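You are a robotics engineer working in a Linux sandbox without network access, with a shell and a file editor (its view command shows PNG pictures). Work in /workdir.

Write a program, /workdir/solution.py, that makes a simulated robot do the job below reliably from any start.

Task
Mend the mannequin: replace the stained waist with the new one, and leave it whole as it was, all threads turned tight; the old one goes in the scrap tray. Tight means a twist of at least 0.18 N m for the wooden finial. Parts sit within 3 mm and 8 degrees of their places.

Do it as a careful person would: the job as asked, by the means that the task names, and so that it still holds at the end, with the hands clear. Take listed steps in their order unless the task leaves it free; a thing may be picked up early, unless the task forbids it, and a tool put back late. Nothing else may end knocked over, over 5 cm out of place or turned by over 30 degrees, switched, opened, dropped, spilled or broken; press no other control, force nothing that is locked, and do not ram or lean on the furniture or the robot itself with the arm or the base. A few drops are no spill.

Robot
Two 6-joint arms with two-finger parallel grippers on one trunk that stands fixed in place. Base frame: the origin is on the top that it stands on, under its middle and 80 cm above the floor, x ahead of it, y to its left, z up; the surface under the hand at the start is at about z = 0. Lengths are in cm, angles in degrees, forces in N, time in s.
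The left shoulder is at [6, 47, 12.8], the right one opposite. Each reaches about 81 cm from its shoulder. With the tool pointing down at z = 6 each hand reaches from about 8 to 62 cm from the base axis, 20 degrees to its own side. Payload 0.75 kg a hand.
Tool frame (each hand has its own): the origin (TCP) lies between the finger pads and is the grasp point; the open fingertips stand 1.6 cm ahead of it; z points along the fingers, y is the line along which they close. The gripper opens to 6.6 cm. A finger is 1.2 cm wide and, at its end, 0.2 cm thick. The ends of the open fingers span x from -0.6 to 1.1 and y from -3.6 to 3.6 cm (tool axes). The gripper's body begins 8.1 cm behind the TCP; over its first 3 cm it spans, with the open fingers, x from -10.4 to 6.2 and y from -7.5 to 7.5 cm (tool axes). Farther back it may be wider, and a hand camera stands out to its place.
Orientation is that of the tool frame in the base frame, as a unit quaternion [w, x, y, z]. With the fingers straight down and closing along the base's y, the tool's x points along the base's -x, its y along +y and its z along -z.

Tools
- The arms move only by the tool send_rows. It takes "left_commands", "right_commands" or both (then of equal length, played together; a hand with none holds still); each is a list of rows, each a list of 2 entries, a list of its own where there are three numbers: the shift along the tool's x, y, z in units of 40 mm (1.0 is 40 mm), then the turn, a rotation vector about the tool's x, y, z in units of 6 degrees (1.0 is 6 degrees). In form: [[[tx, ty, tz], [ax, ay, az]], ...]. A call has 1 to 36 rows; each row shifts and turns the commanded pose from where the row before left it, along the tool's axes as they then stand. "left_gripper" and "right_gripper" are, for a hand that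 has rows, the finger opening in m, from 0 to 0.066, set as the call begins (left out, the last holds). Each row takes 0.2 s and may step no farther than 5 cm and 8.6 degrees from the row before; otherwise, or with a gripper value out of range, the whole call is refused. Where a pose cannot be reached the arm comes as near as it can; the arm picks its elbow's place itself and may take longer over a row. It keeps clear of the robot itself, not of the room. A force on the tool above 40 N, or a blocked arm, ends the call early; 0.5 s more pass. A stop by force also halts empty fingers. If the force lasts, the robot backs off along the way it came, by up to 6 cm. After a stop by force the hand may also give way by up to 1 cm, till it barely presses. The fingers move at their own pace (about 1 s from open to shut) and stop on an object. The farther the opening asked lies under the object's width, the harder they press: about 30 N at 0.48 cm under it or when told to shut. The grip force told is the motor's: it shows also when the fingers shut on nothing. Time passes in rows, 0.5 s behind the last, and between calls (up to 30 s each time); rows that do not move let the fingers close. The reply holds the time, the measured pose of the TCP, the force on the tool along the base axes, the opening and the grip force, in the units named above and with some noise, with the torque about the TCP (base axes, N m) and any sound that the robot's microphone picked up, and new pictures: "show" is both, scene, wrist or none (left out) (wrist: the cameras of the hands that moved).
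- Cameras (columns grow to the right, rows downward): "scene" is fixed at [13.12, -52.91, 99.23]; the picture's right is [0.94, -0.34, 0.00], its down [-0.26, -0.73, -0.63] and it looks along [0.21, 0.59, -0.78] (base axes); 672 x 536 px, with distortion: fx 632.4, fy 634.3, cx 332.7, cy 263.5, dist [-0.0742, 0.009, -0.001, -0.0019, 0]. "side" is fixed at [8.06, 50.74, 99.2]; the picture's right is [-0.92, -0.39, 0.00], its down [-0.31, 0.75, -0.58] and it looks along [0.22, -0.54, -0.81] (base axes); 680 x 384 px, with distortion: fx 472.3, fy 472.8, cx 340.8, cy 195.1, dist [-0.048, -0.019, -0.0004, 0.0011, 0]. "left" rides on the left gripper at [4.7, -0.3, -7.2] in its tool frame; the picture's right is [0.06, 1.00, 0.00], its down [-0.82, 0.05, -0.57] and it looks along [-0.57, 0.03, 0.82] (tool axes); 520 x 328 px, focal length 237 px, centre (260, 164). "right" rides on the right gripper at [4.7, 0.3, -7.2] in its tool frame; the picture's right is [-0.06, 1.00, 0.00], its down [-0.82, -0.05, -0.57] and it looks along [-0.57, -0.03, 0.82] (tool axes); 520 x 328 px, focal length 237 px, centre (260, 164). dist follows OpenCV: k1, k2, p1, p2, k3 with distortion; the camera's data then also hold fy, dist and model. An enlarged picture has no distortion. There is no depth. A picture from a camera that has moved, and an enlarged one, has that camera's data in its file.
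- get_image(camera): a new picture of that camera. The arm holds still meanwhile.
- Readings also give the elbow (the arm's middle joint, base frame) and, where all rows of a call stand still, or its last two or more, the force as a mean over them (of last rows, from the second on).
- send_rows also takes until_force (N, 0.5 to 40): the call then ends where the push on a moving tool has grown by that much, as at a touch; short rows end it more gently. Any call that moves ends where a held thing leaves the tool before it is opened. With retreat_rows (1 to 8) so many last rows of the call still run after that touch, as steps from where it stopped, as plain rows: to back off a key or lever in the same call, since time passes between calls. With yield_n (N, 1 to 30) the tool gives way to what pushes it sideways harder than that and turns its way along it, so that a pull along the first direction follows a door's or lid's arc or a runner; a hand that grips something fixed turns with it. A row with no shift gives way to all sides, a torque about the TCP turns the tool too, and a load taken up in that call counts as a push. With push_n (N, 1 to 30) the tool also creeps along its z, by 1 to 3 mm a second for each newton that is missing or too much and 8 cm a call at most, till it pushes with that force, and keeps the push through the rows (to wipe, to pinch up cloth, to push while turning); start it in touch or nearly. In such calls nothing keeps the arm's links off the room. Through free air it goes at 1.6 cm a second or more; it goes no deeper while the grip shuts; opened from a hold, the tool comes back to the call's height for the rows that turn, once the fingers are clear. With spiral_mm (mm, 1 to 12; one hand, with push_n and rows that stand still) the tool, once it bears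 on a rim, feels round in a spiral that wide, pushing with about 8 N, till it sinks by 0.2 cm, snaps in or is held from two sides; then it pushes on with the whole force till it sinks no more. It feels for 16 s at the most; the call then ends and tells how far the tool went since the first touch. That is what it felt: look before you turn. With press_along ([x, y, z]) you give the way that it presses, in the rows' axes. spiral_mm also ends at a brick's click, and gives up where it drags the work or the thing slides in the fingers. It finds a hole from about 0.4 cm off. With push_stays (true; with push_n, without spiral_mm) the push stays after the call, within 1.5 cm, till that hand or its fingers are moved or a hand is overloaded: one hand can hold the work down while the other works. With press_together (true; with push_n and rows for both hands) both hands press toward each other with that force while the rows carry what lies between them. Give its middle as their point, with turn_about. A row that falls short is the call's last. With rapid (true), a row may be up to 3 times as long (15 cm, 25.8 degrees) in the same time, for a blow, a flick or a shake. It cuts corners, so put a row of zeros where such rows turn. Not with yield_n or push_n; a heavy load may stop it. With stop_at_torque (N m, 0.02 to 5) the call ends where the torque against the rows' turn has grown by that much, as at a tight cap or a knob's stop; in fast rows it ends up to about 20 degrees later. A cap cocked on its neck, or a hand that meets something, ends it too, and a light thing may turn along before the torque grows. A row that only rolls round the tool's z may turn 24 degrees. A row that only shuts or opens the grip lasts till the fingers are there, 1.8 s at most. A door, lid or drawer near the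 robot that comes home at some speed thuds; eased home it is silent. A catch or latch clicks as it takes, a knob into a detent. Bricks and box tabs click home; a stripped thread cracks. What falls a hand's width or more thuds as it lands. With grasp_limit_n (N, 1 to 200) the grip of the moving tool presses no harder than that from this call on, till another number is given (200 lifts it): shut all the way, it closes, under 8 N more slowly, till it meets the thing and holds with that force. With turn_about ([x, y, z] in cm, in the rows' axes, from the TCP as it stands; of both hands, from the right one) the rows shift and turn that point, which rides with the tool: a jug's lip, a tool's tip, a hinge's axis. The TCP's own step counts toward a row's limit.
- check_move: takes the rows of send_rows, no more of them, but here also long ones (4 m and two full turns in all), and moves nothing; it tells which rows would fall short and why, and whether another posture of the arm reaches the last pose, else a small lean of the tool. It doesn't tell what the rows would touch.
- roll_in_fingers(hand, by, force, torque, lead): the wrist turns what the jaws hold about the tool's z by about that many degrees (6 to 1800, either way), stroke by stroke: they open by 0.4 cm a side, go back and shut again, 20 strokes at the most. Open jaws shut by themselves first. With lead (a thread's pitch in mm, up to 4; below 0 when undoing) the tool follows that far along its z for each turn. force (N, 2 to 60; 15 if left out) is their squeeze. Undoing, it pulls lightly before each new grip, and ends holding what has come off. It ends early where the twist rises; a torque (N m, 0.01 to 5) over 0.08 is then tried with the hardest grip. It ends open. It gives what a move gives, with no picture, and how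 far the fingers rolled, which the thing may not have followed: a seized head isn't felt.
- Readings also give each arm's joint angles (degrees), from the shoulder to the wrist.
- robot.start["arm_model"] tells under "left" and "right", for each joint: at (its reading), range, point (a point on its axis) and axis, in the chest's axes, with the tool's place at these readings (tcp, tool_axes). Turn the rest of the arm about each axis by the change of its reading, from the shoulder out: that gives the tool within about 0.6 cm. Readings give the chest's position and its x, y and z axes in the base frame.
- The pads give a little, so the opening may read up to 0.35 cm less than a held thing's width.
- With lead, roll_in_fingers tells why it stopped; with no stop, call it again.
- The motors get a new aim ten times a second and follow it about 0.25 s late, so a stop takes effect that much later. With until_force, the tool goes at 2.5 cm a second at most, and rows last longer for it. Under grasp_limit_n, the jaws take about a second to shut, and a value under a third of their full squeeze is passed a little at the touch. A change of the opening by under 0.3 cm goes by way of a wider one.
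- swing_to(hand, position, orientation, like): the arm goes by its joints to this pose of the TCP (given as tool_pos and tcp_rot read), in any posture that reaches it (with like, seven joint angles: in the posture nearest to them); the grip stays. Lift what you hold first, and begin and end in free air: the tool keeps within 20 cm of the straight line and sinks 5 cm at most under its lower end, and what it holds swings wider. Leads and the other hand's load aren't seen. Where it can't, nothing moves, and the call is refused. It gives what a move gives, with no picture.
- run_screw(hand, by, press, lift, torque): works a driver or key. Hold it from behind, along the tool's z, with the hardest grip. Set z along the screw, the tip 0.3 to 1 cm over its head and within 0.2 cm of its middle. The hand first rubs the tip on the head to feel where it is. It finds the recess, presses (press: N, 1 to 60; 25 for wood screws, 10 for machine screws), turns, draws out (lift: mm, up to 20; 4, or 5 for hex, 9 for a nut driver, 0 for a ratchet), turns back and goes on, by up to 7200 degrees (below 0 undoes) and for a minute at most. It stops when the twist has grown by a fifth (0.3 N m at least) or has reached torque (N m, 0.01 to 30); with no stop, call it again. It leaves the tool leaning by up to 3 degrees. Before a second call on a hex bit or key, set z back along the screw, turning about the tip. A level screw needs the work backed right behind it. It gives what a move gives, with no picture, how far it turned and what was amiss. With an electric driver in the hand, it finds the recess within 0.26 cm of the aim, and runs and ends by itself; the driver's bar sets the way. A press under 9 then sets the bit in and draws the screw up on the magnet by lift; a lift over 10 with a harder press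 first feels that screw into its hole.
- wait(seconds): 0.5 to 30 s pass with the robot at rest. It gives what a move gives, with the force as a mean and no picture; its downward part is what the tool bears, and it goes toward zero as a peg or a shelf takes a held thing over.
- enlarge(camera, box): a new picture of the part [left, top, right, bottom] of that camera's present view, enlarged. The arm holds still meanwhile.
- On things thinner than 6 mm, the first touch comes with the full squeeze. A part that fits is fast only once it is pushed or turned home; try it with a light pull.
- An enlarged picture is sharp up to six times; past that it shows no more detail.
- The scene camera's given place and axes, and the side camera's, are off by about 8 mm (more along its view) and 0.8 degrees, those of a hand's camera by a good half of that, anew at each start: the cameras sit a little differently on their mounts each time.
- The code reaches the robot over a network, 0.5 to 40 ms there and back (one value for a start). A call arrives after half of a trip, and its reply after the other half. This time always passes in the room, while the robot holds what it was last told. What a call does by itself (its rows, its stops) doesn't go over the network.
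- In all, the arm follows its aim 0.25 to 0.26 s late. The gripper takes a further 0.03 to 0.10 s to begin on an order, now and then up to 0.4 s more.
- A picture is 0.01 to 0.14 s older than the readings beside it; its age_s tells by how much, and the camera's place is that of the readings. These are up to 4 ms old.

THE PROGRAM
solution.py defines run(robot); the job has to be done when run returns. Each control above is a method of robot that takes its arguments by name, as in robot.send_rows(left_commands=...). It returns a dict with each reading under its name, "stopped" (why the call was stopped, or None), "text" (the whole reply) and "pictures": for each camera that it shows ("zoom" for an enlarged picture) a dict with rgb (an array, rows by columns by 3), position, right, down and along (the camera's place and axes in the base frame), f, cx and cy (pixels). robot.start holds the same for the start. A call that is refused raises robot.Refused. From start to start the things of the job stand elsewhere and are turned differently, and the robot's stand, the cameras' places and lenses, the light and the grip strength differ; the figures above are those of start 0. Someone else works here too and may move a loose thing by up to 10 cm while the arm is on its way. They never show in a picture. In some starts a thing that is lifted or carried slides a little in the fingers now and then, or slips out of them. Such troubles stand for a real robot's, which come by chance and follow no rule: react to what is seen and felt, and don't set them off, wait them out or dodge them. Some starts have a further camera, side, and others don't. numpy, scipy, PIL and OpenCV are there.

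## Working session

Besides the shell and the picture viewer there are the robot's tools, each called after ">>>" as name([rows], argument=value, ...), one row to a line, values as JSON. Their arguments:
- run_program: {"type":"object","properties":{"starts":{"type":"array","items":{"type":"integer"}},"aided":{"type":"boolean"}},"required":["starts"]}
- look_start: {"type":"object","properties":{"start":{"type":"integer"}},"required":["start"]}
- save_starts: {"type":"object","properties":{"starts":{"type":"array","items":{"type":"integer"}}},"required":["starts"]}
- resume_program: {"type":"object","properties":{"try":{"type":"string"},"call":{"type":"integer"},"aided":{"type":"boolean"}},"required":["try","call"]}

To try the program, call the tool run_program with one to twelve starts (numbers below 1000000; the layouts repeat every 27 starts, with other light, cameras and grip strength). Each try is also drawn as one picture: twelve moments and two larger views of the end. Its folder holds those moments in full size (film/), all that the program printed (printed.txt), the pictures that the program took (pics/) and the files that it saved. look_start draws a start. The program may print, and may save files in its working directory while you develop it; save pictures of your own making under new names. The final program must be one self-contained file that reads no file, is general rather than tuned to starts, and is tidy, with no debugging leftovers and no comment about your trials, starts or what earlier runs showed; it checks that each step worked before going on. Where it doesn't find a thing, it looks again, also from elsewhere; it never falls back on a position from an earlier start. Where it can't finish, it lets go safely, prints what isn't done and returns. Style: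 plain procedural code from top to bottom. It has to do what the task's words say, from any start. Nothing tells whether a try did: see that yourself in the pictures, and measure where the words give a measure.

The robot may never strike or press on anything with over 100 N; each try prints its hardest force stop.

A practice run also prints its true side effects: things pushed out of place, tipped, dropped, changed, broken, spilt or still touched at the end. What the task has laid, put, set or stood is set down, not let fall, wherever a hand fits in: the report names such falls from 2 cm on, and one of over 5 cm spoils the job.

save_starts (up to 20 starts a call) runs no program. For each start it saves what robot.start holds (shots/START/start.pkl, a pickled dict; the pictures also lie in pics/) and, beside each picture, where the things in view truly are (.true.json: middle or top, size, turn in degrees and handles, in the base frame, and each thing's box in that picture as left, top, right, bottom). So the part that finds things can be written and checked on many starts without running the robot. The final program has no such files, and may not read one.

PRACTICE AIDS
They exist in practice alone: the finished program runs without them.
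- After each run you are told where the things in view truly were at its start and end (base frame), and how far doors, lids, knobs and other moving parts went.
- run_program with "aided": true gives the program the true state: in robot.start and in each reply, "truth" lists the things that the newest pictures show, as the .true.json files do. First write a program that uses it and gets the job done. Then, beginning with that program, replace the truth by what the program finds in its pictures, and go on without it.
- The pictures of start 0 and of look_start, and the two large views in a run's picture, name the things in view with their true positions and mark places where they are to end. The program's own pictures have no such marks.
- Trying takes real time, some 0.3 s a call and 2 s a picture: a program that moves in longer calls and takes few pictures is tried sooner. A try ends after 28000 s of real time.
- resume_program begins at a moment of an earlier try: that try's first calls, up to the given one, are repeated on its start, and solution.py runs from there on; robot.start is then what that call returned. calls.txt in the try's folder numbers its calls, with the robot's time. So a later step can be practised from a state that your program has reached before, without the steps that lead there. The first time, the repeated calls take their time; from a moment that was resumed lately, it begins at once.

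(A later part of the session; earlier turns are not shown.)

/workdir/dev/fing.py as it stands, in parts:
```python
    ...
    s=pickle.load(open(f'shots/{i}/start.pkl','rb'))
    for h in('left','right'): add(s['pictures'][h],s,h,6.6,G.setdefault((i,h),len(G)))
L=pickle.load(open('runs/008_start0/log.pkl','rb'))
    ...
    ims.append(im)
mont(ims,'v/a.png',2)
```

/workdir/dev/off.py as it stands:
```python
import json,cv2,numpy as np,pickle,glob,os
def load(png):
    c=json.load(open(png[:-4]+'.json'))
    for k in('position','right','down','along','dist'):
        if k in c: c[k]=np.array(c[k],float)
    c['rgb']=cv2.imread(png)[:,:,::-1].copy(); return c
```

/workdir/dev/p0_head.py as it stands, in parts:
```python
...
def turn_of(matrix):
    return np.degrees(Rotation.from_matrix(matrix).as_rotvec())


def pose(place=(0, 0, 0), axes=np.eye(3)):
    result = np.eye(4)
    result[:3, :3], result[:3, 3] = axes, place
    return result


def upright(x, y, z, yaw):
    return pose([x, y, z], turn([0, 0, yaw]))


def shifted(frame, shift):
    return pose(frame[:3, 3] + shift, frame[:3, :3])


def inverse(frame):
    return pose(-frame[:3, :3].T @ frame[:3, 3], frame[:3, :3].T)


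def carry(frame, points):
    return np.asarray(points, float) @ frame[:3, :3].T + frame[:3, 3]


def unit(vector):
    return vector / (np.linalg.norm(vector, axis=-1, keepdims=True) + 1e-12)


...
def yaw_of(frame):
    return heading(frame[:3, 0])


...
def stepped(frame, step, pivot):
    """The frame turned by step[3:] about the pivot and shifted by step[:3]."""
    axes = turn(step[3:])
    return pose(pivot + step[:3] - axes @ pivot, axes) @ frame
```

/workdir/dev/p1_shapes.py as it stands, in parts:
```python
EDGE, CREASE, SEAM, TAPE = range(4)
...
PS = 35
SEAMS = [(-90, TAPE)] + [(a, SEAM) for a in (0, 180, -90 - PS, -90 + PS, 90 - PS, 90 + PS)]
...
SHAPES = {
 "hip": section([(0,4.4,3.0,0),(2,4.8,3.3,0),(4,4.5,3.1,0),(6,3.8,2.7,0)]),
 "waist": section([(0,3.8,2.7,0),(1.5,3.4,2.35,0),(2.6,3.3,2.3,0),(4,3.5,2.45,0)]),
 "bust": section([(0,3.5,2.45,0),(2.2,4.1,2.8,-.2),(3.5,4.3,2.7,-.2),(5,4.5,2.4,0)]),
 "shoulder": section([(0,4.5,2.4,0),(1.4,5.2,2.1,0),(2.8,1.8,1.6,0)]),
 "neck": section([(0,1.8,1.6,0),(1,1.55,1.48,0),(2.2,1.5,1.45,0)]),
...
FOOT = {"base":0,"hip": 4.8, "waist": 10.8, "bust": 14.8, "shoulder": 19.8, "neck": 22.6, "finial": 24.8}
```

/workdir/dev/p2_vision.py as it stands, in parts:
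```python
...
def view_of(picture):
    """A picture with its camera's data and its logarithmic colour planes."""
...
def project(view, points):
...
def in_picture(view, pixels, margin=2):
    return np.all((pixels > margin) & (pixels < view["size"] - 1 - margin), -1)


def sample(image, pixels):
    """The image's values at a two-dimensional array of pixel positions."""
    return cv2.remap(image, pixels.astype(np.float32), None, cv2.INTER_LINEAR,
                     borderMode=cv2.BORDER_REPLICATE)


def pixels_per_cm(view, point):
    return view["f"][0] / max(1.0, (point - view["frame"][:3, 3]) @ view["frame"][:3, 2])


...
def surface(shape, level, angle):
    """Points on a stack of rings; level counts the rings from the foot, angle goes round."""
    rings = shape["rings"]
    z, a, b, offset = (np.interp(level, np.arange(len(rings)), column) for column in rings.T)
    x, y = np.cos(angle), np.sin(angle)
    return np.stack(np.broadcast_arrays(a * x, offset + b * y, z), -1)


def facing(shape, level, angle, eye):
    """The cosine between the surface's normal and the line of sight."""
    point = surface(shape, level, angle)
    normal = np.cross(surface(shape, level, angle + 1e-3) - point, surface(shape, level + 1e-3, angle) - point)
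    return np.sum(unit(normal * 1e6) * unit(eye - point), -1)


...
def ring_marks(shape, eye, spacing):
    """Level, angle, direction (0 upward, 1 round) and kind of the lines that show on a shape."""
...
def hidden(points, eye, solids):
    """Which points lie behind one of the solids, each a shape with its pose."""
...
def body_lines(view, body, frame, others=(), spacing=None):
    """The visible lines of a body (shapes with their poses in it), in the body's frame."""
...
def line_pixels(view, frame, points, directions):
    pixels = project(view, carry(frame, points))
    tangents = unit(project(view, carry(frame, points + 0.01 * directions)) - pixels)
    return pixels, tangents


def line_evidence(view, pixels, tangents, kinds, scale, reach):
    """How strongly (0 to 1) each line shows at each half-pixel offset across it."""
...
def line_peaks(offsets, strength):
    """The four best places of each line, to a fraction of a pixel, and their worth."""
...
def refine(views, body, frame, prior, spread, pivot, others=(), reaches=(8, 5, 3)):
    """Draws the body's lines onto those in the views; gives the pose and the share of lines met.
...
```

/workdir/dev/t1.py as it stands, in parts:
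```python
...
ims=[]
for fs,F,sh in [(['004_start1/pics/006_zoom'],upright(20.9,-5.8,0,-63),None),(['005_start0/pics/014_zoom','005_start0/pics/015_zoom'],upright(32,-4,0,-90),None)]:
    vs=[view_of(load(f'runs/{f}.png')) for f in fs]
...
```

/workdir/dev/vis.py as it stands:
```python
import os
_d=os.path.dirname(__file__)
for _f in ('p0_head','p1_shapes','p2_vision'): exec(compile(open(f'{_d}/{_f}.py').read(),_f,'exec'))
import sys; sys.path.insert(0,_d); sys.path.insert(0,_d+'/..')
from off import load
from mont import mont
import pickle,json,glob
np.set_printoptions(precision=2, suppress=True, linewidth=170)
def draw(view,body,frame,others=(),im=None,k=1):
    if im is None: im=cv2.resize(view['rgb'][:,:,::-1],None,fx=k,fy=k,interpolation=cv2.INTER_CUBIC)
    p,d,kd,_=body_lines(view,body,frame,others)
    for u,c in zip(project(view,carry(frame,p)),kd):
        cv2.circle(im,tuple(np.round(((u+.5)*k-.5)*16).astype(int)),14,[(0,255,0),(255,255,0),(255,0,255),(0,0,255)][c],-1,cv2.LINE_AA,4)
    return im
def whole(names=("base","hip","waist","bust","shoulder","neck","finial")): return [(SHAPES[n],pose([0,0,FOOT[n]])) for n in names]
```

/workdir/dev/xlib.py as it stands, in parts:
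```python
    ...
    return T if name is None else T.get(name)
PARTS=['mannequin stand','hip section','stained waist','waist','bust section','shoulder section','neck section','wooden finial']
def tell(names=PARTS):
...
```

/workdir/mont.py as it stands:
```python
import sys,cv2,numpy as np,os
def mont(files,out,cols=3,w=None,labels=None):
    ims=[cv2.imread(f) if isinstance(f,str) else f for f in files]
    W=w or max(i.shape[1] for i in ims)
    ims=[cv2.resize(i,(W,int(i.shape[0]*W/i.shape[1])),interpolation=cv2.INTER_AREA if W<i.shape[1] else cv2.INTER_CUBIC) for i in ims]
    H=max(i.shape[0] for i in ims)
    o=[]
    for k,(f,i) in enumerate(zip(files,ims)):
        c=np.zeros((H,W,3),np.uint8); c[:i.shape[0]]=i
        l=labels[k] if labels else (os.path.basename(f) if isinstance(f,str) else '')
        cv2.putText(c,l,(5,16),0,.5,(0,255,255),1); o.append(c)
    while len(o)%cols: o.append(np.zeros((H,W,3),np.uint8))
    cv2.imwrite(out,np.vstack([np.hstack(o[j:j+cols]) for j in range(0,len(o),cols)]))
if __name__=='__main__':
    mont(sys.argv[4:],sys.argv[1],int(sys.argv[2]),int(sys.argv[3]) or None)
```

```bash
cd /workdir; cat >> dev/vis.py <<'EOF'
def q2R(q): return Rotation.from_quat([q[1],q[2],q[3],q[0]]).as_matrix()
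def shot(i):
    s=pickle.load(open(f'{_d}/../shots/{i}/start.pkl','rb')); T={}
    for c in ['scene','side','left','right']:
        for t in json.load(open(f'{_d}/../shots/{i}/pics/000_{c}.true.json'))['things']:
            if 'centre' in t: T.setdefault(t['name'],t)
    return s,T
EOF
cat > dev/col.py <<'EOF'
from vis import *
np.set_printoptions(floatmode='fixed',sign=' ')
for i in range(0,27,2):
    s,T=shot(i)
    for c in ('scene','side'):
        v=view_of(s['pictures'][c]); m=T['mannequin stand']; F=upright(*m['centre'][:2],0,m['yaw'])
        G,sc=refine([v],whole(),F,F,[1,1,1,1,1,3],[0,0,14],reaches=(14,10,6,4,3))
        E=G@inverse(F)
        def col(P):
            u=project(v,carry(E,np.array(P,float)[None]+np.random.randn(30,3)*.2)); return np.median(sample(v['planes'],u[None])[0],0)
        X,Y=np.meshgrid(np.arange(8,55,1.),np.arange(-40,40,1.)); u=project(v,np.stack([X,Y,0*X],-1)); t=sample(v['planes'],u)[in_picture(v,u)]
        t=t[t[:,0]>np.percentile(t[:,0],45)]; w=np.median(t,0)
        tr=T['scrap tray']['centre']; b=[tr[0],tr[1]-43,1]
        o=''
        for n,P in [('bust',[*m['centre'][:2],17]),('hip',[*m['centre'][:2],7]),('fin',[*m['centre'][:2],26]),('new',np.array(T['waist']['centre'])+[1.8,1,2]),('board',b),('tray',tr),('plac',[62,tr[1]-36,6])]:
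            o+=' %s%s'%(n,(col(P)-w).round(2))
        print(i,c[:2],'%.2f'%sc,w,o.replace('0.','.'))
EOF
python3 dev/col.py
```

```text
0 sc 0.53 [ 5.38 -0.00 -0.03]  bust[-.08  .29  .12] hip[-.38  .46  .18] fin[-1.11  .79  .49] new[-.08  .22  .10] board[-.07  .49  .19] tray[-1.00  1.19  1.12] plac[ .19  .12  .06]
0 si 0.57 [ 5.41 -0.02 -0.03]  bust[-.24  .28  .12] hip[-.56  .42  .14] fin[-.93  .59  .38] new[-.04  .23  .10] board[-.05  .50  .19] tray[-.91  1.05  .97] plac[ .17  .10  .03]
2 sc 0.58 [ 5.37 -0.00 -0.02]  bust[-.08  .26  .10] hip[-.40  .44  .16] fin[-.99  .64  .42] new[-.09  .24  .10] board[-.05  .49  .19] tray[-1.03  1.23  1.13] plac[ .21  .09  .04]
2 si 0.57 [ 5.37 -0.04 -0.03]  bust[-.21  .25  .10] hip[-.64  .43  .15] fin[-1.12  .66  .40] new[-.07  .23  .10] board[-.08  .36  .14] tray[-.91  1.01  .95] plac[ .21  .12  .06]
4 sc 0.55 [ 5.37 -0.09 -0.07]  bust[-.19  .22  .09] hip[-.51  .40  .16] fin[-1.10  .67  .42] new[-.21  .24  .09] board[-.13  .48  .19] tray[-1.08  1.22  1.14] plac[ .16  .08  .05]
4 si 0.50 [ 5.46 -0.03 -0.03]  bust[-.41  .22  .08] hip[-.47  .28  .10] fin[-1.12  .66  .43] new[-.22  .24  .09] board[-.15  .38  .15] tray[-2.25  .07  .04] plac[-.19  .07  .04]
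6 sc 0.55 [ 5.44 -0.03 -0.03]  bust[-.11  .26  .09] hip[-.13  .27  .09] fin[-1.05  .81  .48] new[-.10  .24  .09] board[-.08  .50  .19] tray[-1.04  1.18  1.12] plac[ .17  .06  .03]
6 si 0.50 [ 5.34 -0.03 -0.03]  bust[-.25  .26  .10] hip[-.31  .28  .10] fin[-.86  .63  .39] new[-.05  .22  .09] board[-.05  .50  .19] tray[-.97  1.12  1.06] plac[ .19  .10  .05]
8 sc 0.60 [ 5.47 -0.01 -0.02]  bust[-.10  .25  .09] hip[-.14  .25  .09] fin[-1.01  .75  .47] new[-.03  .22  .10] board[-.17  .42  .17] tray[-1.04  1.19  1.13] plac[ .14  .01  .02]
8 si 0.49 [ 5.26  0.05 -0.02]  bust[-.54  .25  .08] hip[-.42  .26  .09] fin[-.96  .43  .31] new[ .05  .19  .08] board[-.49  .26  .08] tray[-.87  1.09  1.02] plac[ .27  .07  .03]
10 sc 0.47 [ 5.40 -0.03 -0.03]  bust[-.22  .24  .09] hip[-.20  .27  .11] fin[-1.11  .74  .46] new[-.14  .33  .13] board[-.24  .24  .10] tray[-1.10  1.20  1.14] plac[ .11  .11  .06]
10 si 0.60 [ 5.42 -0.00 -0.02]  bust[-.36  .25  .10] hip[-.46  .38  .13] fin[-1.05  .75  .41] new[-.12  .23  .10] board[-.83  .36  .14] tray[-1.04  1.12  1.05] plac[ .10  .12  .06]
12 sc 0.51 [ 5.49 -0.07 -0.05]  bust[-.37  .15  .07] hip[-.50  .19  .08] fin[-1.25  .56  .36] new[-.19  .23  .09] board[-.07  .47  .18] tray[-.65  .74  .68] plac[ .12  .07  .05]
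12 si 0.53 [ 5.35 -0.02 -0.02]  bust[-.14  .26  .10] hip[-.39  .30  .11] fin[-.84  .61  .38] new[-.07  .21  .08] board[-.09  .47  .18] tray[-.97  1.11  1.05] plac[ .16  .14  .06]
14 sc 0.54 [ 5.36 -0.02 -0.03]  bust[-.05  .24  .09] hip[-.09  .25  .09] fin[-1.00  .78  .48] new[-.02  .23  .09] board[-.70  .06  .05] tray[-1.03  1.22  1.15] plac[ .26  .02  .03]
14 si 0.58 [ 5.43 -0.01 -0.02]  bust[-.49  .24  .09] hip[-.43  .25  .10] fin[-.98  .73  .42] new[-.23  .29  .11] board[-.05  .48  .18] tray[-1.80  .12  .07] plac[ .18  .06  .02]
16 sc 0.57 [ 5.27  0.02 -0.02]  bust[-.14  .22  .09] hip[-.36  .40  .15] fin[-1.00  .70  .45] new[-.07  .19  .08] board[-.03  .48  .19] tray[-.99  1.20  1.13] plac[ .24  .10  .05]
16 si 0.60 [ 5.34 -0.03 -0.04]  bust[-.34  .24  .09] hip[-.39  .25  .08] fin[-.83  .63  .38] new[-.06  .20  .08] board[-.06  .49  .19] tray[-.99  1.15  1.08] plac[ .22  .09  .06]
18 sc 0.49 [ 5.37 -0.10 -0.04]  bust[-.21  .21  .08] hip[-.19  .23  .09] fin[-1.06  .68  .41] new[-.11  .22  .09] board[-.09  .47  .18] tray[-1.05  1.23  1.14] plac[ .19  .08  .04]
18 si 0.57 [ 5.47 -0.09 -0.05]  bust[-.30  .23  .09] hip[-.80  .42  .13] fin[-1.36  .70  .47] new[-.16  .23  .10] board[-.11  .47  .18] tray[-1.01  1.11  1.03] plac[ .14  .09  .04]
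20 sc 0.48 [ 5.39 -0.00 -0.03]  bust[-.13  .27  .11] hip[-.38  .41  .15] fin[-1.00  .79  .48] new[-.05  .24  .10] board[-.05  .50  .19] tray[-1.01  1.18  1.10] plac[ .21  .08  .03]
20 si 0.54 [ 5.47  0.02 -0.01]  bust[-.26  .27  .09] hip[-.43  .38  .12] fin[-.97  .64  .39] new[-.05  .23  .09] board[-.04  .49  .19] tray[-.90  1.04  .99] plac[ .14  .01  .01]
22 sc 0.50 [ 5.39 -0.01 -0.01]  bust[-.19  .26  .10] hip[-.45  .39  .15] fin[-1.04  .76  .47] new[-.14  .23  .09] board[-.08  .50  .19] tray[-1.01  1.14  1.10] plac[ .19  .10  .04]
22 si 0.56 [ 5.33 -0.03 -0.01]  bust[-.40  .25  .09] hip[-.60  .36  .12] fin[-1.04  .65  .40] new[-.13  .23  .09] board[-.06  .49  .19] tray[-.94  1.09  1.02] plac[ .21  .13  .07]
24 sc 0.48 [ 5.30 -0.09 -0.07]  bust[-.07  .27  .09] hip[-.10  .28  .10] fin[-1.03  .81  .49] new[-.06  .24  .09] board[-.65  .11  .05] tray[-1.01  1.20  1.13] plac[ .22  .12  .04]
24 si 0.60 [ 5.39  0.02  0.01]  bust[-.29  .24  .09] hip[-.36  .28  .10] fin[-.98  .71  .42] new[-.08  .24  .09] board[-.05  .49  .19] tray[-.96  1.11  1.03] plac[ .20  .07  .00]
26 sc 0.55 [ 5.51  0.03 -0.01]  bust[-.10  .27  .11] hip[-.32  .42  .15] fin[-1.06  .72  .45] new[-.20  .22  .08] board[-.13  .50  .19] tray[-1.09  1.21  1.13] plac[ .10  .01  .01]
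26 si 0.55 [ 5.59  0.01 -0.01]  bust[-.31  .29  .10] hip[-.86  .47  .13] fin[-1.37  .74  .42] new[-.25  .25  .09] board[-.16  .50  .18] tray[-1.05  1.08  1.00] plac[ .02 -.01  .01]
```

```bash
cd /workdir; cat >> dev/p2_vision.py <<'EOF'

def table_white(view):
    """The colour of the bare table top, as this camera shows it."""
    x, y = np.meshgrid(np.arange(8.0, 56), np.arange(-60.0, 60))
    pixels = project(view, np.stack([x, y, 0 * x], -1))
    values = sample(view["planes"], pixels)[in_picture(view, pixels)]
    values = values[values[:, 0] > np.percentile(values[:, 0], 45)]
    return np.median(values[values[:, 0] <= np.percentile(values[:, 0], 85)], 0)


def colour_map(view, colour):
    """How well (0 to 1) each pixel has this colour."""
    values = cv2.GaussianBlur(view["planes"], (0, 0), 0.8) - view["white"]
    low, high = np.array(COLOURS[colour], np.float32).T
    inside = np.minimum(values - low, high - values) / np.float32([0.3, 0.06, 0.04]) + 0.5
    return np.clip(inside.min(-1), 0, 1).astype(np.float32)


def line_maps(view, scale, kinds):
    """For each kind of line and each of eight directions, how strongly it shows at each pixel."""
    def slope(image, dx, dy):
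        return cv2.Sobel(image, cv2.CV_32F, dx, dy, ksize=3, scale=1 / (8 if dx + dy == 1 else 4))

    maps = {}
    for kind in kinds:
        blur = {SEAM: max(0.8, 0.045 * scale), TAPE: max(1.0, 0.1 * scale)}.get(kind, max(0.8, 0.03 * scale))
        image = cv2.GaussianBlur(view["planes"] * np.float32([1, 1.6, 1.6]), (0, 0), blur)
        size = np.hypot(blur, 0.7)
        if kind == EDGE:
            gx, gy = slope(image, 1, 0), slope(image, 0, 1)
            xx, xy, yy = (np.sum(product, -1) for product in (gx * gx, gx * gy, gy * gy))
        else:
            gx, gy, xx, xy, yy = (slope(image[..., 0], *order) for order in ((1, 0), (0, 1), (2, 0), (1, 1), (0, 2)))
        for direction in range(8):
            c, s = float(np.cos(direction * np.pi / 8)), float(np.sin(direction * np.pi / 8))
            across, along = s * s * xx - 2 * s * c * xy + c * c * yy, c * c * xx + 2 * s * c * xy + s * s * yy
            if kind == EDGE:
                strength = (np.sqrt(np.abs(across)) - 1.5 * np.sqrt(np.abs(along))) * size / 0.035
            else:
                strength = (across - np.abs(along)) * size ** 2 - np.abs(c * gy - s * gx) * size
                strength /= 0.025 if kind == SEAM else 0.2
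            strength = np.maximum(strength, 0).astype(np.float32) ** 2
            maps[kind, direction] = strength / (1 + strength)
    return maps


def body_patches(view, body, frame, others):
    """Points spread over the visible surface of a body, in its frame, and their colours."""
    eye, points, colours = view["frame"][:3, 3], [np.zeros((0, 3))], []
    for shape, place in body:
        if "colour" in shape:
            rings = shape["rings"]
            heights = np.linspace(rings[0, 0], rings[-1, 0], 7)[1:-1:2]
            level, angle = np.meshgrid(np.interp(heights, rings[:, 0], np.arange(len(rings))), np.arange(0.2, 6.3, 0.45))
            shown = facing(shape, level, angle, carry(inverse(frame @ place), eye)) > 0.25
            found = [surface(shape, level[shown], angle[shown])]
            for end, sign in ((0, -1), (len(rings) - 1, 1)):
                if "seams" in shape and sign * (carry(inverse(frame @ place), eye)[2] - rings[end, 0]) > 3:
                    found.append(surface(shape, end, np.arange(0.2, 6.3, 0.45)) * [0.75, 0.75, 1])
            points.append(carry(place, np.concatenate(found)))
            colours += [shape["colour"]] * len(points[-1])
    points = np.concatenate(points)
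    keep = ~hidden(carry(frame, points), eye, [(shape, frame @ place) for shape, place in body] + list(others))
    return points[keep], np.array(colours)[keep]


def search(view, body, priors, spread, pivot, others=(), tries=40):
    """Slides the body over the whole range of each prior; gives the best poses with their priors."""
    scale = pixels_per_cm(view, carry(priors[0], pivot))
    sets = [body_lines(view, body, prior, others) for prior in priors]
    extent = max([np.ptp(lines[0], axis=0).max() for lines in sets if len(lines[0])], default=0)
    if extent == 0:
        return []
    shrink = min(1.0, 70 / (extent * scale))
    reach = int(np.clip(3 * max(spread[:3]) * scale * shrink, 4, 60))
    cell = int(round(2 / shrink)) | 1
    size = tuple(int(n) for n in np.round(view["size"] * shrink))
    ratio = np.array(size) / view["size"]

    def coarse(image, widen):
        image = cv2.resize(cv2.dilate(image, np.ones((cell, cell))) if widen else image, size, interpolation=cv2.INTER_AREA)
        if widen:
            image = cv2.GaussianBlur(image, (0, 0), 0.7) - 0.6 * cv2.GaussianBlur(image, (0, 0), 6)
        return cv2.copyMakeBorder(image, *[2 * reach + 1] * 4, cv2.BORDER_CONSTANT, value=0 if widen else 0.3)

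    kinds = {EDGE} | {kind for lines in sets for kind in lines[2] if kind != CREASE}
    maps = {key: coarse(image, True) for key, image in line_maps(view, scale, kinds).items()}
    maps.update({(colour, 0): 0.5 * coarse(colour_map(view, colour), False)
                 for colour in {shape["colour"] for shape, _ in body if "colour" in shape}})
    shifts = np.arange(-reach, reach + 1)
    shifts = np.stack(np.meshgrid(shifts, shifts), -1) / (scale * shrink) @ view["frame"][:3, :2].T
    generator, found = np.random.default_rng(0), []
    for prior, (points, directions, kinds, _) in zip(priors, sets):
        if len(points) < 20:
            continue
        chosen = generator.permutation(len(points))[:200]
        points, directions, kinds = points[chosen], directions[chosen], np.where(kinds == CREASE, EDGE, kinds)[chosen]
        patches, colours = body_patches(view, body, prior, others)
        weights = np.r_[np.full(len(points), 1 / len(points)), np.full(len(patches), 1 / max(1, len(patches)))]
        for attempt in range(tries):
            step = generator.normal(size=6) * spread * (attempt > 0)
            step[:3] = (step[:3] @ view["frame"][:3, 2]) * view["frame"][:3, 2]
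            frame = stepped(prior, step, carry(prior, pivot))
            pixels, tangents = line_pixels(view, frame, points, directions)
            keys = list(zip(kinds, np.round(np.arctan2(*tangents.T[::-1]) * 8 / np.pi).astype(int) % 8))
            keys += [(colour, 0) for colour in colours]
            pixels = np.concatenate([pixels, project(view, carry(frame, patches))])
            cells = np.clip(np.round((pixels + 0.5) * ratio - 0.5).astype(int) + reach + 1, 0, np.array(size) + 2 * reach + 1)
            score = -0.006 * (np.sum(((shifts + step[:3]) / spread[:3]) ** 2, -1) + np.sum((step[3:] / spread[3:]) ** 2))
            for key, (u, v), weight in zip(keys, cells, weights):
                score += weight * maps[key][v:v + 2 * reach + 1, u:u + 2 * reach + 1]
            best = np.unravel_index(np.argmax(score), score.shape)
            found.append((score[best], shifted(frame, shifts[best]), prior))
    found.sort(key=lambda entry: -entry[0])
    return [(frame, prior, 1 / shrink) for _, frame, prior in found]


def locate(views, body, priors, spread, pivot, others=(), tries=40, rivals=3):
    """The pose of the body that suits the views best, near one of the priors, and its score."""
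    spread, pivot, best, started = np.array(spread, float), np.array(pivot, float), (priors[0], 0.0), []
    corners = pivot + 3 * np.r_[np.eye(3), -np.eye(3)]
    for frame, prior, cell in search(views[0], body, priors, spread, pivot, others, tries):
        if any(np.abs(carry(frame, corners) - carry(other, corners)).max() < 0.5 for other in started):
            continue
        started.append(frame)
        reaches = (int(2.5 * cell) + 4, int(1.5 * cell) + 3, int(0.7 * cell) + 3, 3)
        best = max(best, refine(views, body, frame, prior, spread, pivot, others, reaches), key=lambda fit: fit[1])
        if len(started) == rivals:
            break
    return best

EOF
cat >> dev/p1_shapes.py <<'EOF'
COLOURS = {
    "cloth": [(-1.6, 1), (0.14, 0.37), (0.03, 0.17)],
    "stained": [(-2.0, 1), (0.24, 0.65), (0.05, 0.26)],
    "wood": [(-2.2, 0.3), (0.4, 1.1), (0.26, 0.66)],
    "red": [(-2.0, 0.3), (0.55, 2), (0.66, 2)],
    "black": [(-4, -0.85), (-0.2, 0.3), (-0.15, 0.2)],
}
for _n in SHAPES: SHAPES[_n]["colour"] = {"finial":"wood","base":"black"}.get(_n,"cloth")
SHAPES["stained"] = dict(SHAPES["waist"], colour="stained"); FOOT["stained"]=FOOT["waist"]
EOF
cat >> dev/vis.py <<'EOF'
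def whole(names=("base","hip","stained","bust","shoulder","neck","finial")): return [(SHAPES[n],pose([0,0,FOOT[n]])) for n in names]
def rview(run,name,cam=None):
    """picture of a run, with the white of its camera"""
    v=view_of(load(f'{_d}/../runs/{run}/pics/{name}.png'))
    if cam is None:
        cam=name.split('_')[1]
        if cam=='zoom':
            cs={c:load(f'{_d}/../runs/{run}/pics/000_{c}.png') for c in('scene','side') if os.path.exists(f'{_d}/../runs/{run}/pics/000_{c}.png')}
            m=[c for c in cs if np.linalg.norm(cs[c]['position']-v['frame'][:3,3])<.1]
            cam=m[0] if m else 'right'
    v['white']=table_white(view_of(load(f'{_d}/../runs/{run}/pics/000_{cam}.png'))); v['cam']=cam
    return v
EOF
cat > dev/ba.py <<'EOF'
from vis import *
import copy,time
ORDER=["hip","waist","bust","shoulder","neck"]
def bundle(groups,free,reaches=(8,6,4,3,3,2),verbose=True,tie=None):
    """groups: dict(views, names, frame, places); free: list of (name,ring,col) or lists of them tied; PS is always free"""
    def get(): return np.array([SHAPES[f[0][0]]['rings'][f[0][1],f[0][2]] for f in free]+[float(SHAPES['waist']['seams'][4][0]+90)])
    def put(x):
        for f,val in zip(free,x):
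            for n,r,c in f: SHAPES[n]['rings'][r,c]=val
    def seams(ps): SEAMS[:]=[(-90, TAPE)] + [(a, SEAM) for a in (0, 180, -90 - ps, -90 + ps, 90 - ps, 90 + ps)]
    x=get(); x0=x.copy()
    for reach in reaches:
        items=[]; ps0=x[-1]
        for g in groups:
            solids=[(SHAPES[n],g['frame']@p) for n,p in zip(g['names'],g['places'])]+g.get('others',[])
            for v in g['views']:
                eye=v['frame'][:3,3]
                for k,n in enumerate(g['names']):
                    F=solids[k][1]; sc=pixels_per_cm(v,F[:3,3]); m=ring_marks(SHAPES[n],carry(inverse(F),eye),max(.08,4/sc))
                    if len(g['names'])>1: m=m[m[:,3]!=CREASE]
                    P=surface(SHAPES[n],m[:,0],m[:,1]); keep=in_picture(v,project(v,carry(F,P)),5)&~hidden(carry(F,P),eye,solids)
                    m=m[keep];P=P[keep]
                    if len(m)<5: continue
                    D=unit((surface(SHAPES[n],m[:,0]+1e-3*(1-m[:,2]),m[:,1]+1e-3*m[:,2])-P)*1e3)
                    px,tg=line_pixels(v,F,P,D); rr=int(reach*max(1,sc/25))+1
                    o,nr,s=line_evidence(v,px,tg,m[:,3].astype(int),sc,rr); pl,val=line_peaks(o,s)
                    b=np.argmax(val*np.exp(-.5*(pl/rr*2)**2),1); ar=np.arange(len(m)); pl=pl[ar,b]; val=val[ar,b]
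                    deg=np.degrees(m[:,1]); da=np.where(m[:,3]==SEAM,np.where(np.isclose(abs(deg),90+ps0),np.sign(deg),0)+np.where(np.isclose(abs(deg),90-ps0),-np.sign(deg),0),0)
                    items.append((g,v,k,n,m,da,px+nr*pl[:,None],nr,val*(val>.4),rr))
        for it in range(3):
            nx=len(x); idx={}; N=nx
            for g in groups:
                idx[id(g)]=N; N+=6+3*len(g['names'])
            H=np.zeros((N,N)); gr=np.zeros(N); sx=np.r_[np.full(nx-1,.3),5]; H[:nx,:nx]=np.diag(1/sx**2); gr[:nx]=-(x-x0)/sx**2
            for g in groups:
                i=idx[id(g)]; H[i:i+6,i:i+6]+=np.diag(1/np.array([1,1,1,3,3,3.])**2)
                for k,p in enumerate(g['places']):
                    j=i+6+3*k; s_=1/np.array([.02,.02,.5])**2; H[j:j+3,j:j+3]+=np.diag(s_); gr[j:j+3]-=s_*[p[0,3],p[1,3],yaw_of(p)]
            allr=[]
            for g,v,k,n,m,da,t,nr,w,rr in items:
                def f(dps=0,st=np.zeros(6),lo=np.zeros(3)):
                    P=surface(SHAPES[n],m[:,0],m[:,1]+np.radians(da*(x[-1]+dps-ps0)))
                    F=stepped(g['frame'],st,carry(g['frame'],g['pivot']))@upright(lo[0],lo[1],0,lo[2])@g['places'][k]
                    return np.sum((project(v,carry(F,P))-t)*nr,1)
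                r=f(); cols=[];ix=[]
                for j,fr in enumerate(free):
                    if any(SHAPES[e[0]]['rings'] is SHAPES[n]['rings'] for e in fr):
                        xx=x.copy(); xx[j]+=1e-3; put(xx); cols.append((f()-r)/1e-3); put(x); ix.append(j)
                cols.append((f(dps=1e-2)-r)/1e-2); ix.append(nx-1); i=idx[id(g)]
                for j in range(6): cols.append((f(st=1e-3*np.eye(6)[j])-r)/1e-3); ix.append(i+j)
                for j in range(3): cols.append((f(lo=1e-3*np.eye(3)[j])-r)/1e-3); ix.append(i+6+3*k+j)
                J=np.stack(cols,1); c=max(.6,rr/4); W=w/(1+(r/c)**2)**2/c**2/4
                H[np.ix_(ix,ix)]+=J.T@(W[:,None]*J); gr[ix]-=J.T@(W*r); allr+=list(abs(r[w>0]))
            d=np.linalg.solve(H,gr); x=x+d[:nx]; put(x)
            for g in groups:
                i=idx[id(g)]; g['frame']=stepped(g['frame'],d[i:i+6],carry(g['frame'],g['pivot']))
                g['places']=[upright(d[i+6+3*k],d[i+7+3*k],0,d[i+8+3*k])@p for k,p in enumerate(g['places'])]
        seams(x[-1])
        if verbose: print('reach',reach,'median',round(np.median(allr),2),'ps',round(x[-1],2))
    return x
def freelist(order=ORDER,extra=('finial','base')):
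    fr=[]
    for a,n in enumerate(order):
        K=len(SHAPES[n]['rings'])
        for r in range(K):
            if r==0 and a>0: continue
            for c in (1,2):
                fr.append([(n,r,c)]+([(order[a+1],0,c)] if r==K-1 and a+1<len(order) else []))
            if 0<r<K-1:
                fr.append([(n,r,0)])
                if n=='bust': fr.append([(n,r,3)])
    for n in extra:
        K=len(SHAPES[n]['rings'])
        for r in range(K):
            fr.append([(n,r,1),(n,r,2)])
            if r>0 and (r<K-1 or n=='base'): fr.append([(n,r,0)])
    return fr
def report(names):
    for n in names: print(n,SHAPES[n]['rings'].round(2).tolist())
EOF
cat > dev/t2.py <<'EOF'
from ba import *
A=upright(20.9,-5.8,0,-63);B=upright(32,-4,0,-90)
N=("base","hip","stained","bust","shoulder","neck","finial")
groups=[]
for run,fs,F,names in [('004_start1',['006_zoom','007_zoom'],A,N),('005_start0',['013_right','014_zoom','015_zoom'],B,N),('005_start0',['020_right','021_zoom','022_zoom'],B,N),('005_start0',['028_right','029_zoom','030_zoom'],B,N),('005_start0',['016_zoom'],B,N),('005_start0',['032_zoom'],B,N),
     ('006_start1',['003_zoom'],A,N),('006_start1',['008_zoom'],A,N),('006_start1',['002_right'],A,N),('004_start1',['008_zoom'],upright(39.3,-7.9,-10.8,-3),['waist']),('005_start0',['016_zoom'],upright(48,-23.3,-10.8,91),['waist'])]:
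    vs=[rview(run,f) for f in fs]; t=time.time()
    piv=np.array([0,0,12.8 if len(names)==1 else 24 if '006_s' in run else 18])
    G,s=locate(vs,whole(names),[F],[1,1,1]+([3,3,3] if vs[0]['cam']=='right' else [.8,.8,1]),piv)
    print(run,fs[0],round(s,2),carry(G,piv)-carry(F,piv),turn_of(G[:3,:3]@F[:3,:3].T),round(time.time()-t,1))
    groups.append(dict(views=vs,names=names,frame=G,pivot=piv,places=[pose([0,0,FOOT[n]]) for n in names]))
bundle(groups,freelist())
report(["hip","waist","bust","shoulder","neck","finial","base"])
ims=[]
for g in groups:
    for v in g['views']: ims.append(draw(v,[(SHAPES[n],p) for n,p in zip(g['names'],g['places'])],g['frame']))
mont([ims[i] for i in (1,3,4,9,13,16)],'v/a.png',3,620)
EOF
cd dev; python3 t2.py 2>&1 | tail -30; mv v/a.png ../v 2>/dev/null; cd ..; sed -i "s#'v/a.png'#'/workdir/v/a.png'#" dev/t2.py
```

```text
004_start1 006_zoom 0.49 [-1.29 -0.03  0.86] [-0.    0.19  0.67] 1.5
005_start0 013_right 0.64 [ 0.16  0.69 -0.46] [-0.39 -4.3   0.65] 1.2
005_start0 020_right 0.6 [0.18 0.82 0.7 ] [ 0.05 -4.47  2.85] 1.3
005_start0 028_right 0.61 [0.54 0.52 0.59] [-0.28 -4.49  3.17] 1.1
005_start0 016_zoom 0.54 [ 0.48  0.26 -0.21] [-0.32 -0.06  0.79] 0.7
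005_start0 032_zoom 0.61 [-0.7   0.18 -0.96] [ 0.25  0.33 -0.73] 0.6
006_start1 003_zoom 0.62 [ 0.51 -0.82  1.26] [-0.8  -0.18  0.34] 0.6
006_start1 008_zoom 0.52 [-1.08  0.17  0.59] [ 0.31 -0.1   0.9 ] 0.9
006_start1 002_right 0.42 [ 0.71 -0.79  0.38] [-1.78 -1.24 -1.36] 0.5
004_start1 008_zoom 0.66 [-1.28  0.18  0.46] [ 0.01 -0.06  0.52] 0.3
005_start0 016_zoom 0.65 [ 0.31 -0.02  0.39] [ 0.02 -0.22 -0.23] 0.2
reach 8 median 0.42 ps 37.53
reach 6 median 0.39 ps 37.55
reach 4 median 0.35 ps 37.54
reach 3 median 0.32 ps 37.54
reach 3 median 0.32 ps 37.53
reach 2 median 0.29 ps 37.53
hip [[0.0, 4.63, 3.11, 0.0], [2.17, 4.87, 3.37, 0.0], [4.19, 4.56, 3.1, 0.0], [6.0, 3.81, 2.71, 0.0]]
waist [[0.0, 3.81, 2.71, 0.0], [1.47, 3.31, 2.38, 0.0], [2.51, 3.25, 2.32, 0.0], [4.0, 3.57, 2.46, 0.0]]
bust [[0.0, 3.57, 2.46, 0.0], [2.42, 4.22, 2.79, -0.2], [3.52, 4.37, 2.82, -0.26], [5.0, 4.55, 2.47, 0.0]]
shoulder [[0.0, 4.55, 2.47, 0.0], [1.6, 5.27, 2.04, 0.0], [2.8, 1.81, 1.6, 0.0]]
neck [[0.0, 1.81, 1.6, 0.0], [0.92, 1.49, 1.48, 0.0], [2.2, 1.45, 1.45, 0.0]]
finial [[0.0, 1.46, 1.46, 0.0], [1.42, 1.44, 1.44, 0.0], [1.78, 1.3, 1.3, 0.0], [2.08, 0.56, 0.56, 0.0], [2.51, 0.52, 0.52, 0.0], [2.78, 0.75, 0.75, 0.0], [3.17, 0.61, 0.61, 0.0], [3.4, 0.12, 0.12, 0.0]]
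base [[0.0, 7.18, 7.18, 0.0], [0.82, 7.17, 7.17, 0.0], [1.8, 2.0, 2.0, 0.0]]
```

```bash
cd /workdir; ls; ls dev; cat dev/p0_head.py; cat dev/p1_shapes.py
```

```text
dev
mont.py
pics
runs
shots
solution.py
start0
v
a3.py
ba.py
col.py
e1.py
e2.py
e3.py
fing.py
off.py
p0_head.py
p1_shapes.py
p2_vision.py
p3_kin.py
t1.py
t2.py
vis.py
xlib.py
import cv2
import numpy as np
from scipy.spatial.transform import Rotation

UP = np.array([0.0, 0.0, 1.0])


# ---------------------------------------------------------------- poses (4 x 4, cm and degrees)

def turn(vector):
    return Rotation.from_rotvec(np.radians(np.array(vector, float))).as_matrix()


def turn_of(matrix):
    return np.degrees(Rotation.from_matrix(matrix).as_rotvec())


def pose(place=(0, 0, 0), axes=np.eye(3)):
    result = np.eye(4)
    result[:3, :3], result[:3, 3] = axes, place
    return result


def upright(x, y, z, yaw):
    return pose([x, y, z], turn([0, 0, yaw]))


def shifted(frame, shift):
    return pose(frame[:3, 3] + shift, frame[:3, :3])


def inverse(frame):
    return pose(-frame[:3, :3].T @ frame[:3, 3], frame[:3, :3].T)


def carry(frame, points):
    return np.asarray(points, float) @ frame[:3, :3].T + frame[:3, 3]


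def unit(vector):
    return vector / (np.linalg.norm(vector, axis=-1, keepdims=True) + 1e-12)


def wrap(angle):
    return (angle + 180) % 360 - 180


def heading(vector):
    return np.degrees(np.arctan2(vector[1], vector[0]))


def yaw_of(frame):
    return heading(frame[:3, 0])


def tilt_of(frame):
    return np.degrees(np.arccos(np.clip(frame[2, 2], -1, 1)))


def swing(start, end):
    """The least turn, as a rotation vector, that takes one unit vector to another."""
    axis = np.cross(start, end)
    return unit(axis) * np.degrees(np.arctan2(np.linalg.norm(axis), start @ end))


def stepped(frame, step, pivot):
    """The frame turned by step[3:] about the pivot and shifted by step[:3]."""
    axes = turn(step[3:])
    return pose(pivot + step[:3] - axes @ pivot, axes) @ frame


EDGE, CREASE, SEAM, TAPE = range(4)
FINGERTIP = 1.6
PS = 35
SEAMS = [(-90, TAPE)] + [(a, SEAM) for a in (0, 180, -90 - PS, -90 + PS, 90 - PS, 90 + PS)]
def bore(z, sign, hx=0.75, hy=0.55):
    c = [(hx, hy, z), (-hx, hy, z), (-hx, -hy, z), (hx, -hy, z)]
    return [(c[i], c[i - 1], sign * UP, sign * UP) for i in range(4)]
def section(rings):
    rings = np.array(rings, float)
    return {"rings": rings, "seams": SEAMS, "edges": bore(0, -1) + bore(rings[-1, 0], 1)}
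def turned(profile):
    return {"rings": np.array([(z, r, r, 0) for z, r in profile], float)}
SHAPES = {
 "hip": section([(0,4.4,3.0,0),(2,4.8,3.3,0),(4,4.5,3.1,0),(6,3.8,2.7,0)]),
 "waist": section([(0,3.8,2.7,0),(1.5,3.4,2.35,0),(2.6,3.3,2.3,0),(4,3.5,2.45,0)]),
 "bust": section([(0,3.5,2.45,0),(2.2,4.1,2.8,-.2),(3.5,4.3,2.7,-.2),(5,4.5,2.4,0)]),
 "shoulder": section([(0,4.5,2.4,0),(1.4,5.2,2.1,0),(2.8,1.8,1.6,0)]),
 "neck": section([(0,1.8,1.6,0),(1,1.55,1.48,0),(2.2,1.5,1.45,0)]),
 "finial": turned([(0,1.45),(1.4,1.45),(1.8,1.25),(2.1,.5),(2.4,.45),(2.75,.75),(3.2,.6),(3.4,.3)]),
 "base": turned([(0,7.2),(.8,7.2),(1.8,2)]),
}
FOOT = {"base":0,"hip": 4.8, "waist": 10.8, "bust": 14.8, "shoulder": 19.8, "neck": 22.6, "finial": 24.8}
COLOURS = {
    "cloth": [(-1.6, 1), (0.14, 0.37), (0.03, 0.17)],
    "stained": [(-2.0, 1), (0.24, 0.65), (0.05, 0.26)],
    "wood": [(-2.2, 0.3), (0.4, 1.1), (0.26, 0.66)],
    "red": [(-2.0, 0.3), (0.55, 2), (0.66, 2)],
    "black": [(-4, -0.85), (-0.2, 0.3), (-0.15, 0.2)],
}
for _n in SHAPES: SHAPES[_n]["colour"] = {"finial":"wood","base":"black"}.get(_n,"cloth")
SHAPES["stained"] = dict(SHAPES["waist"], colour="stained"); FOOT["stained"]=FOOT["waist"]
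```

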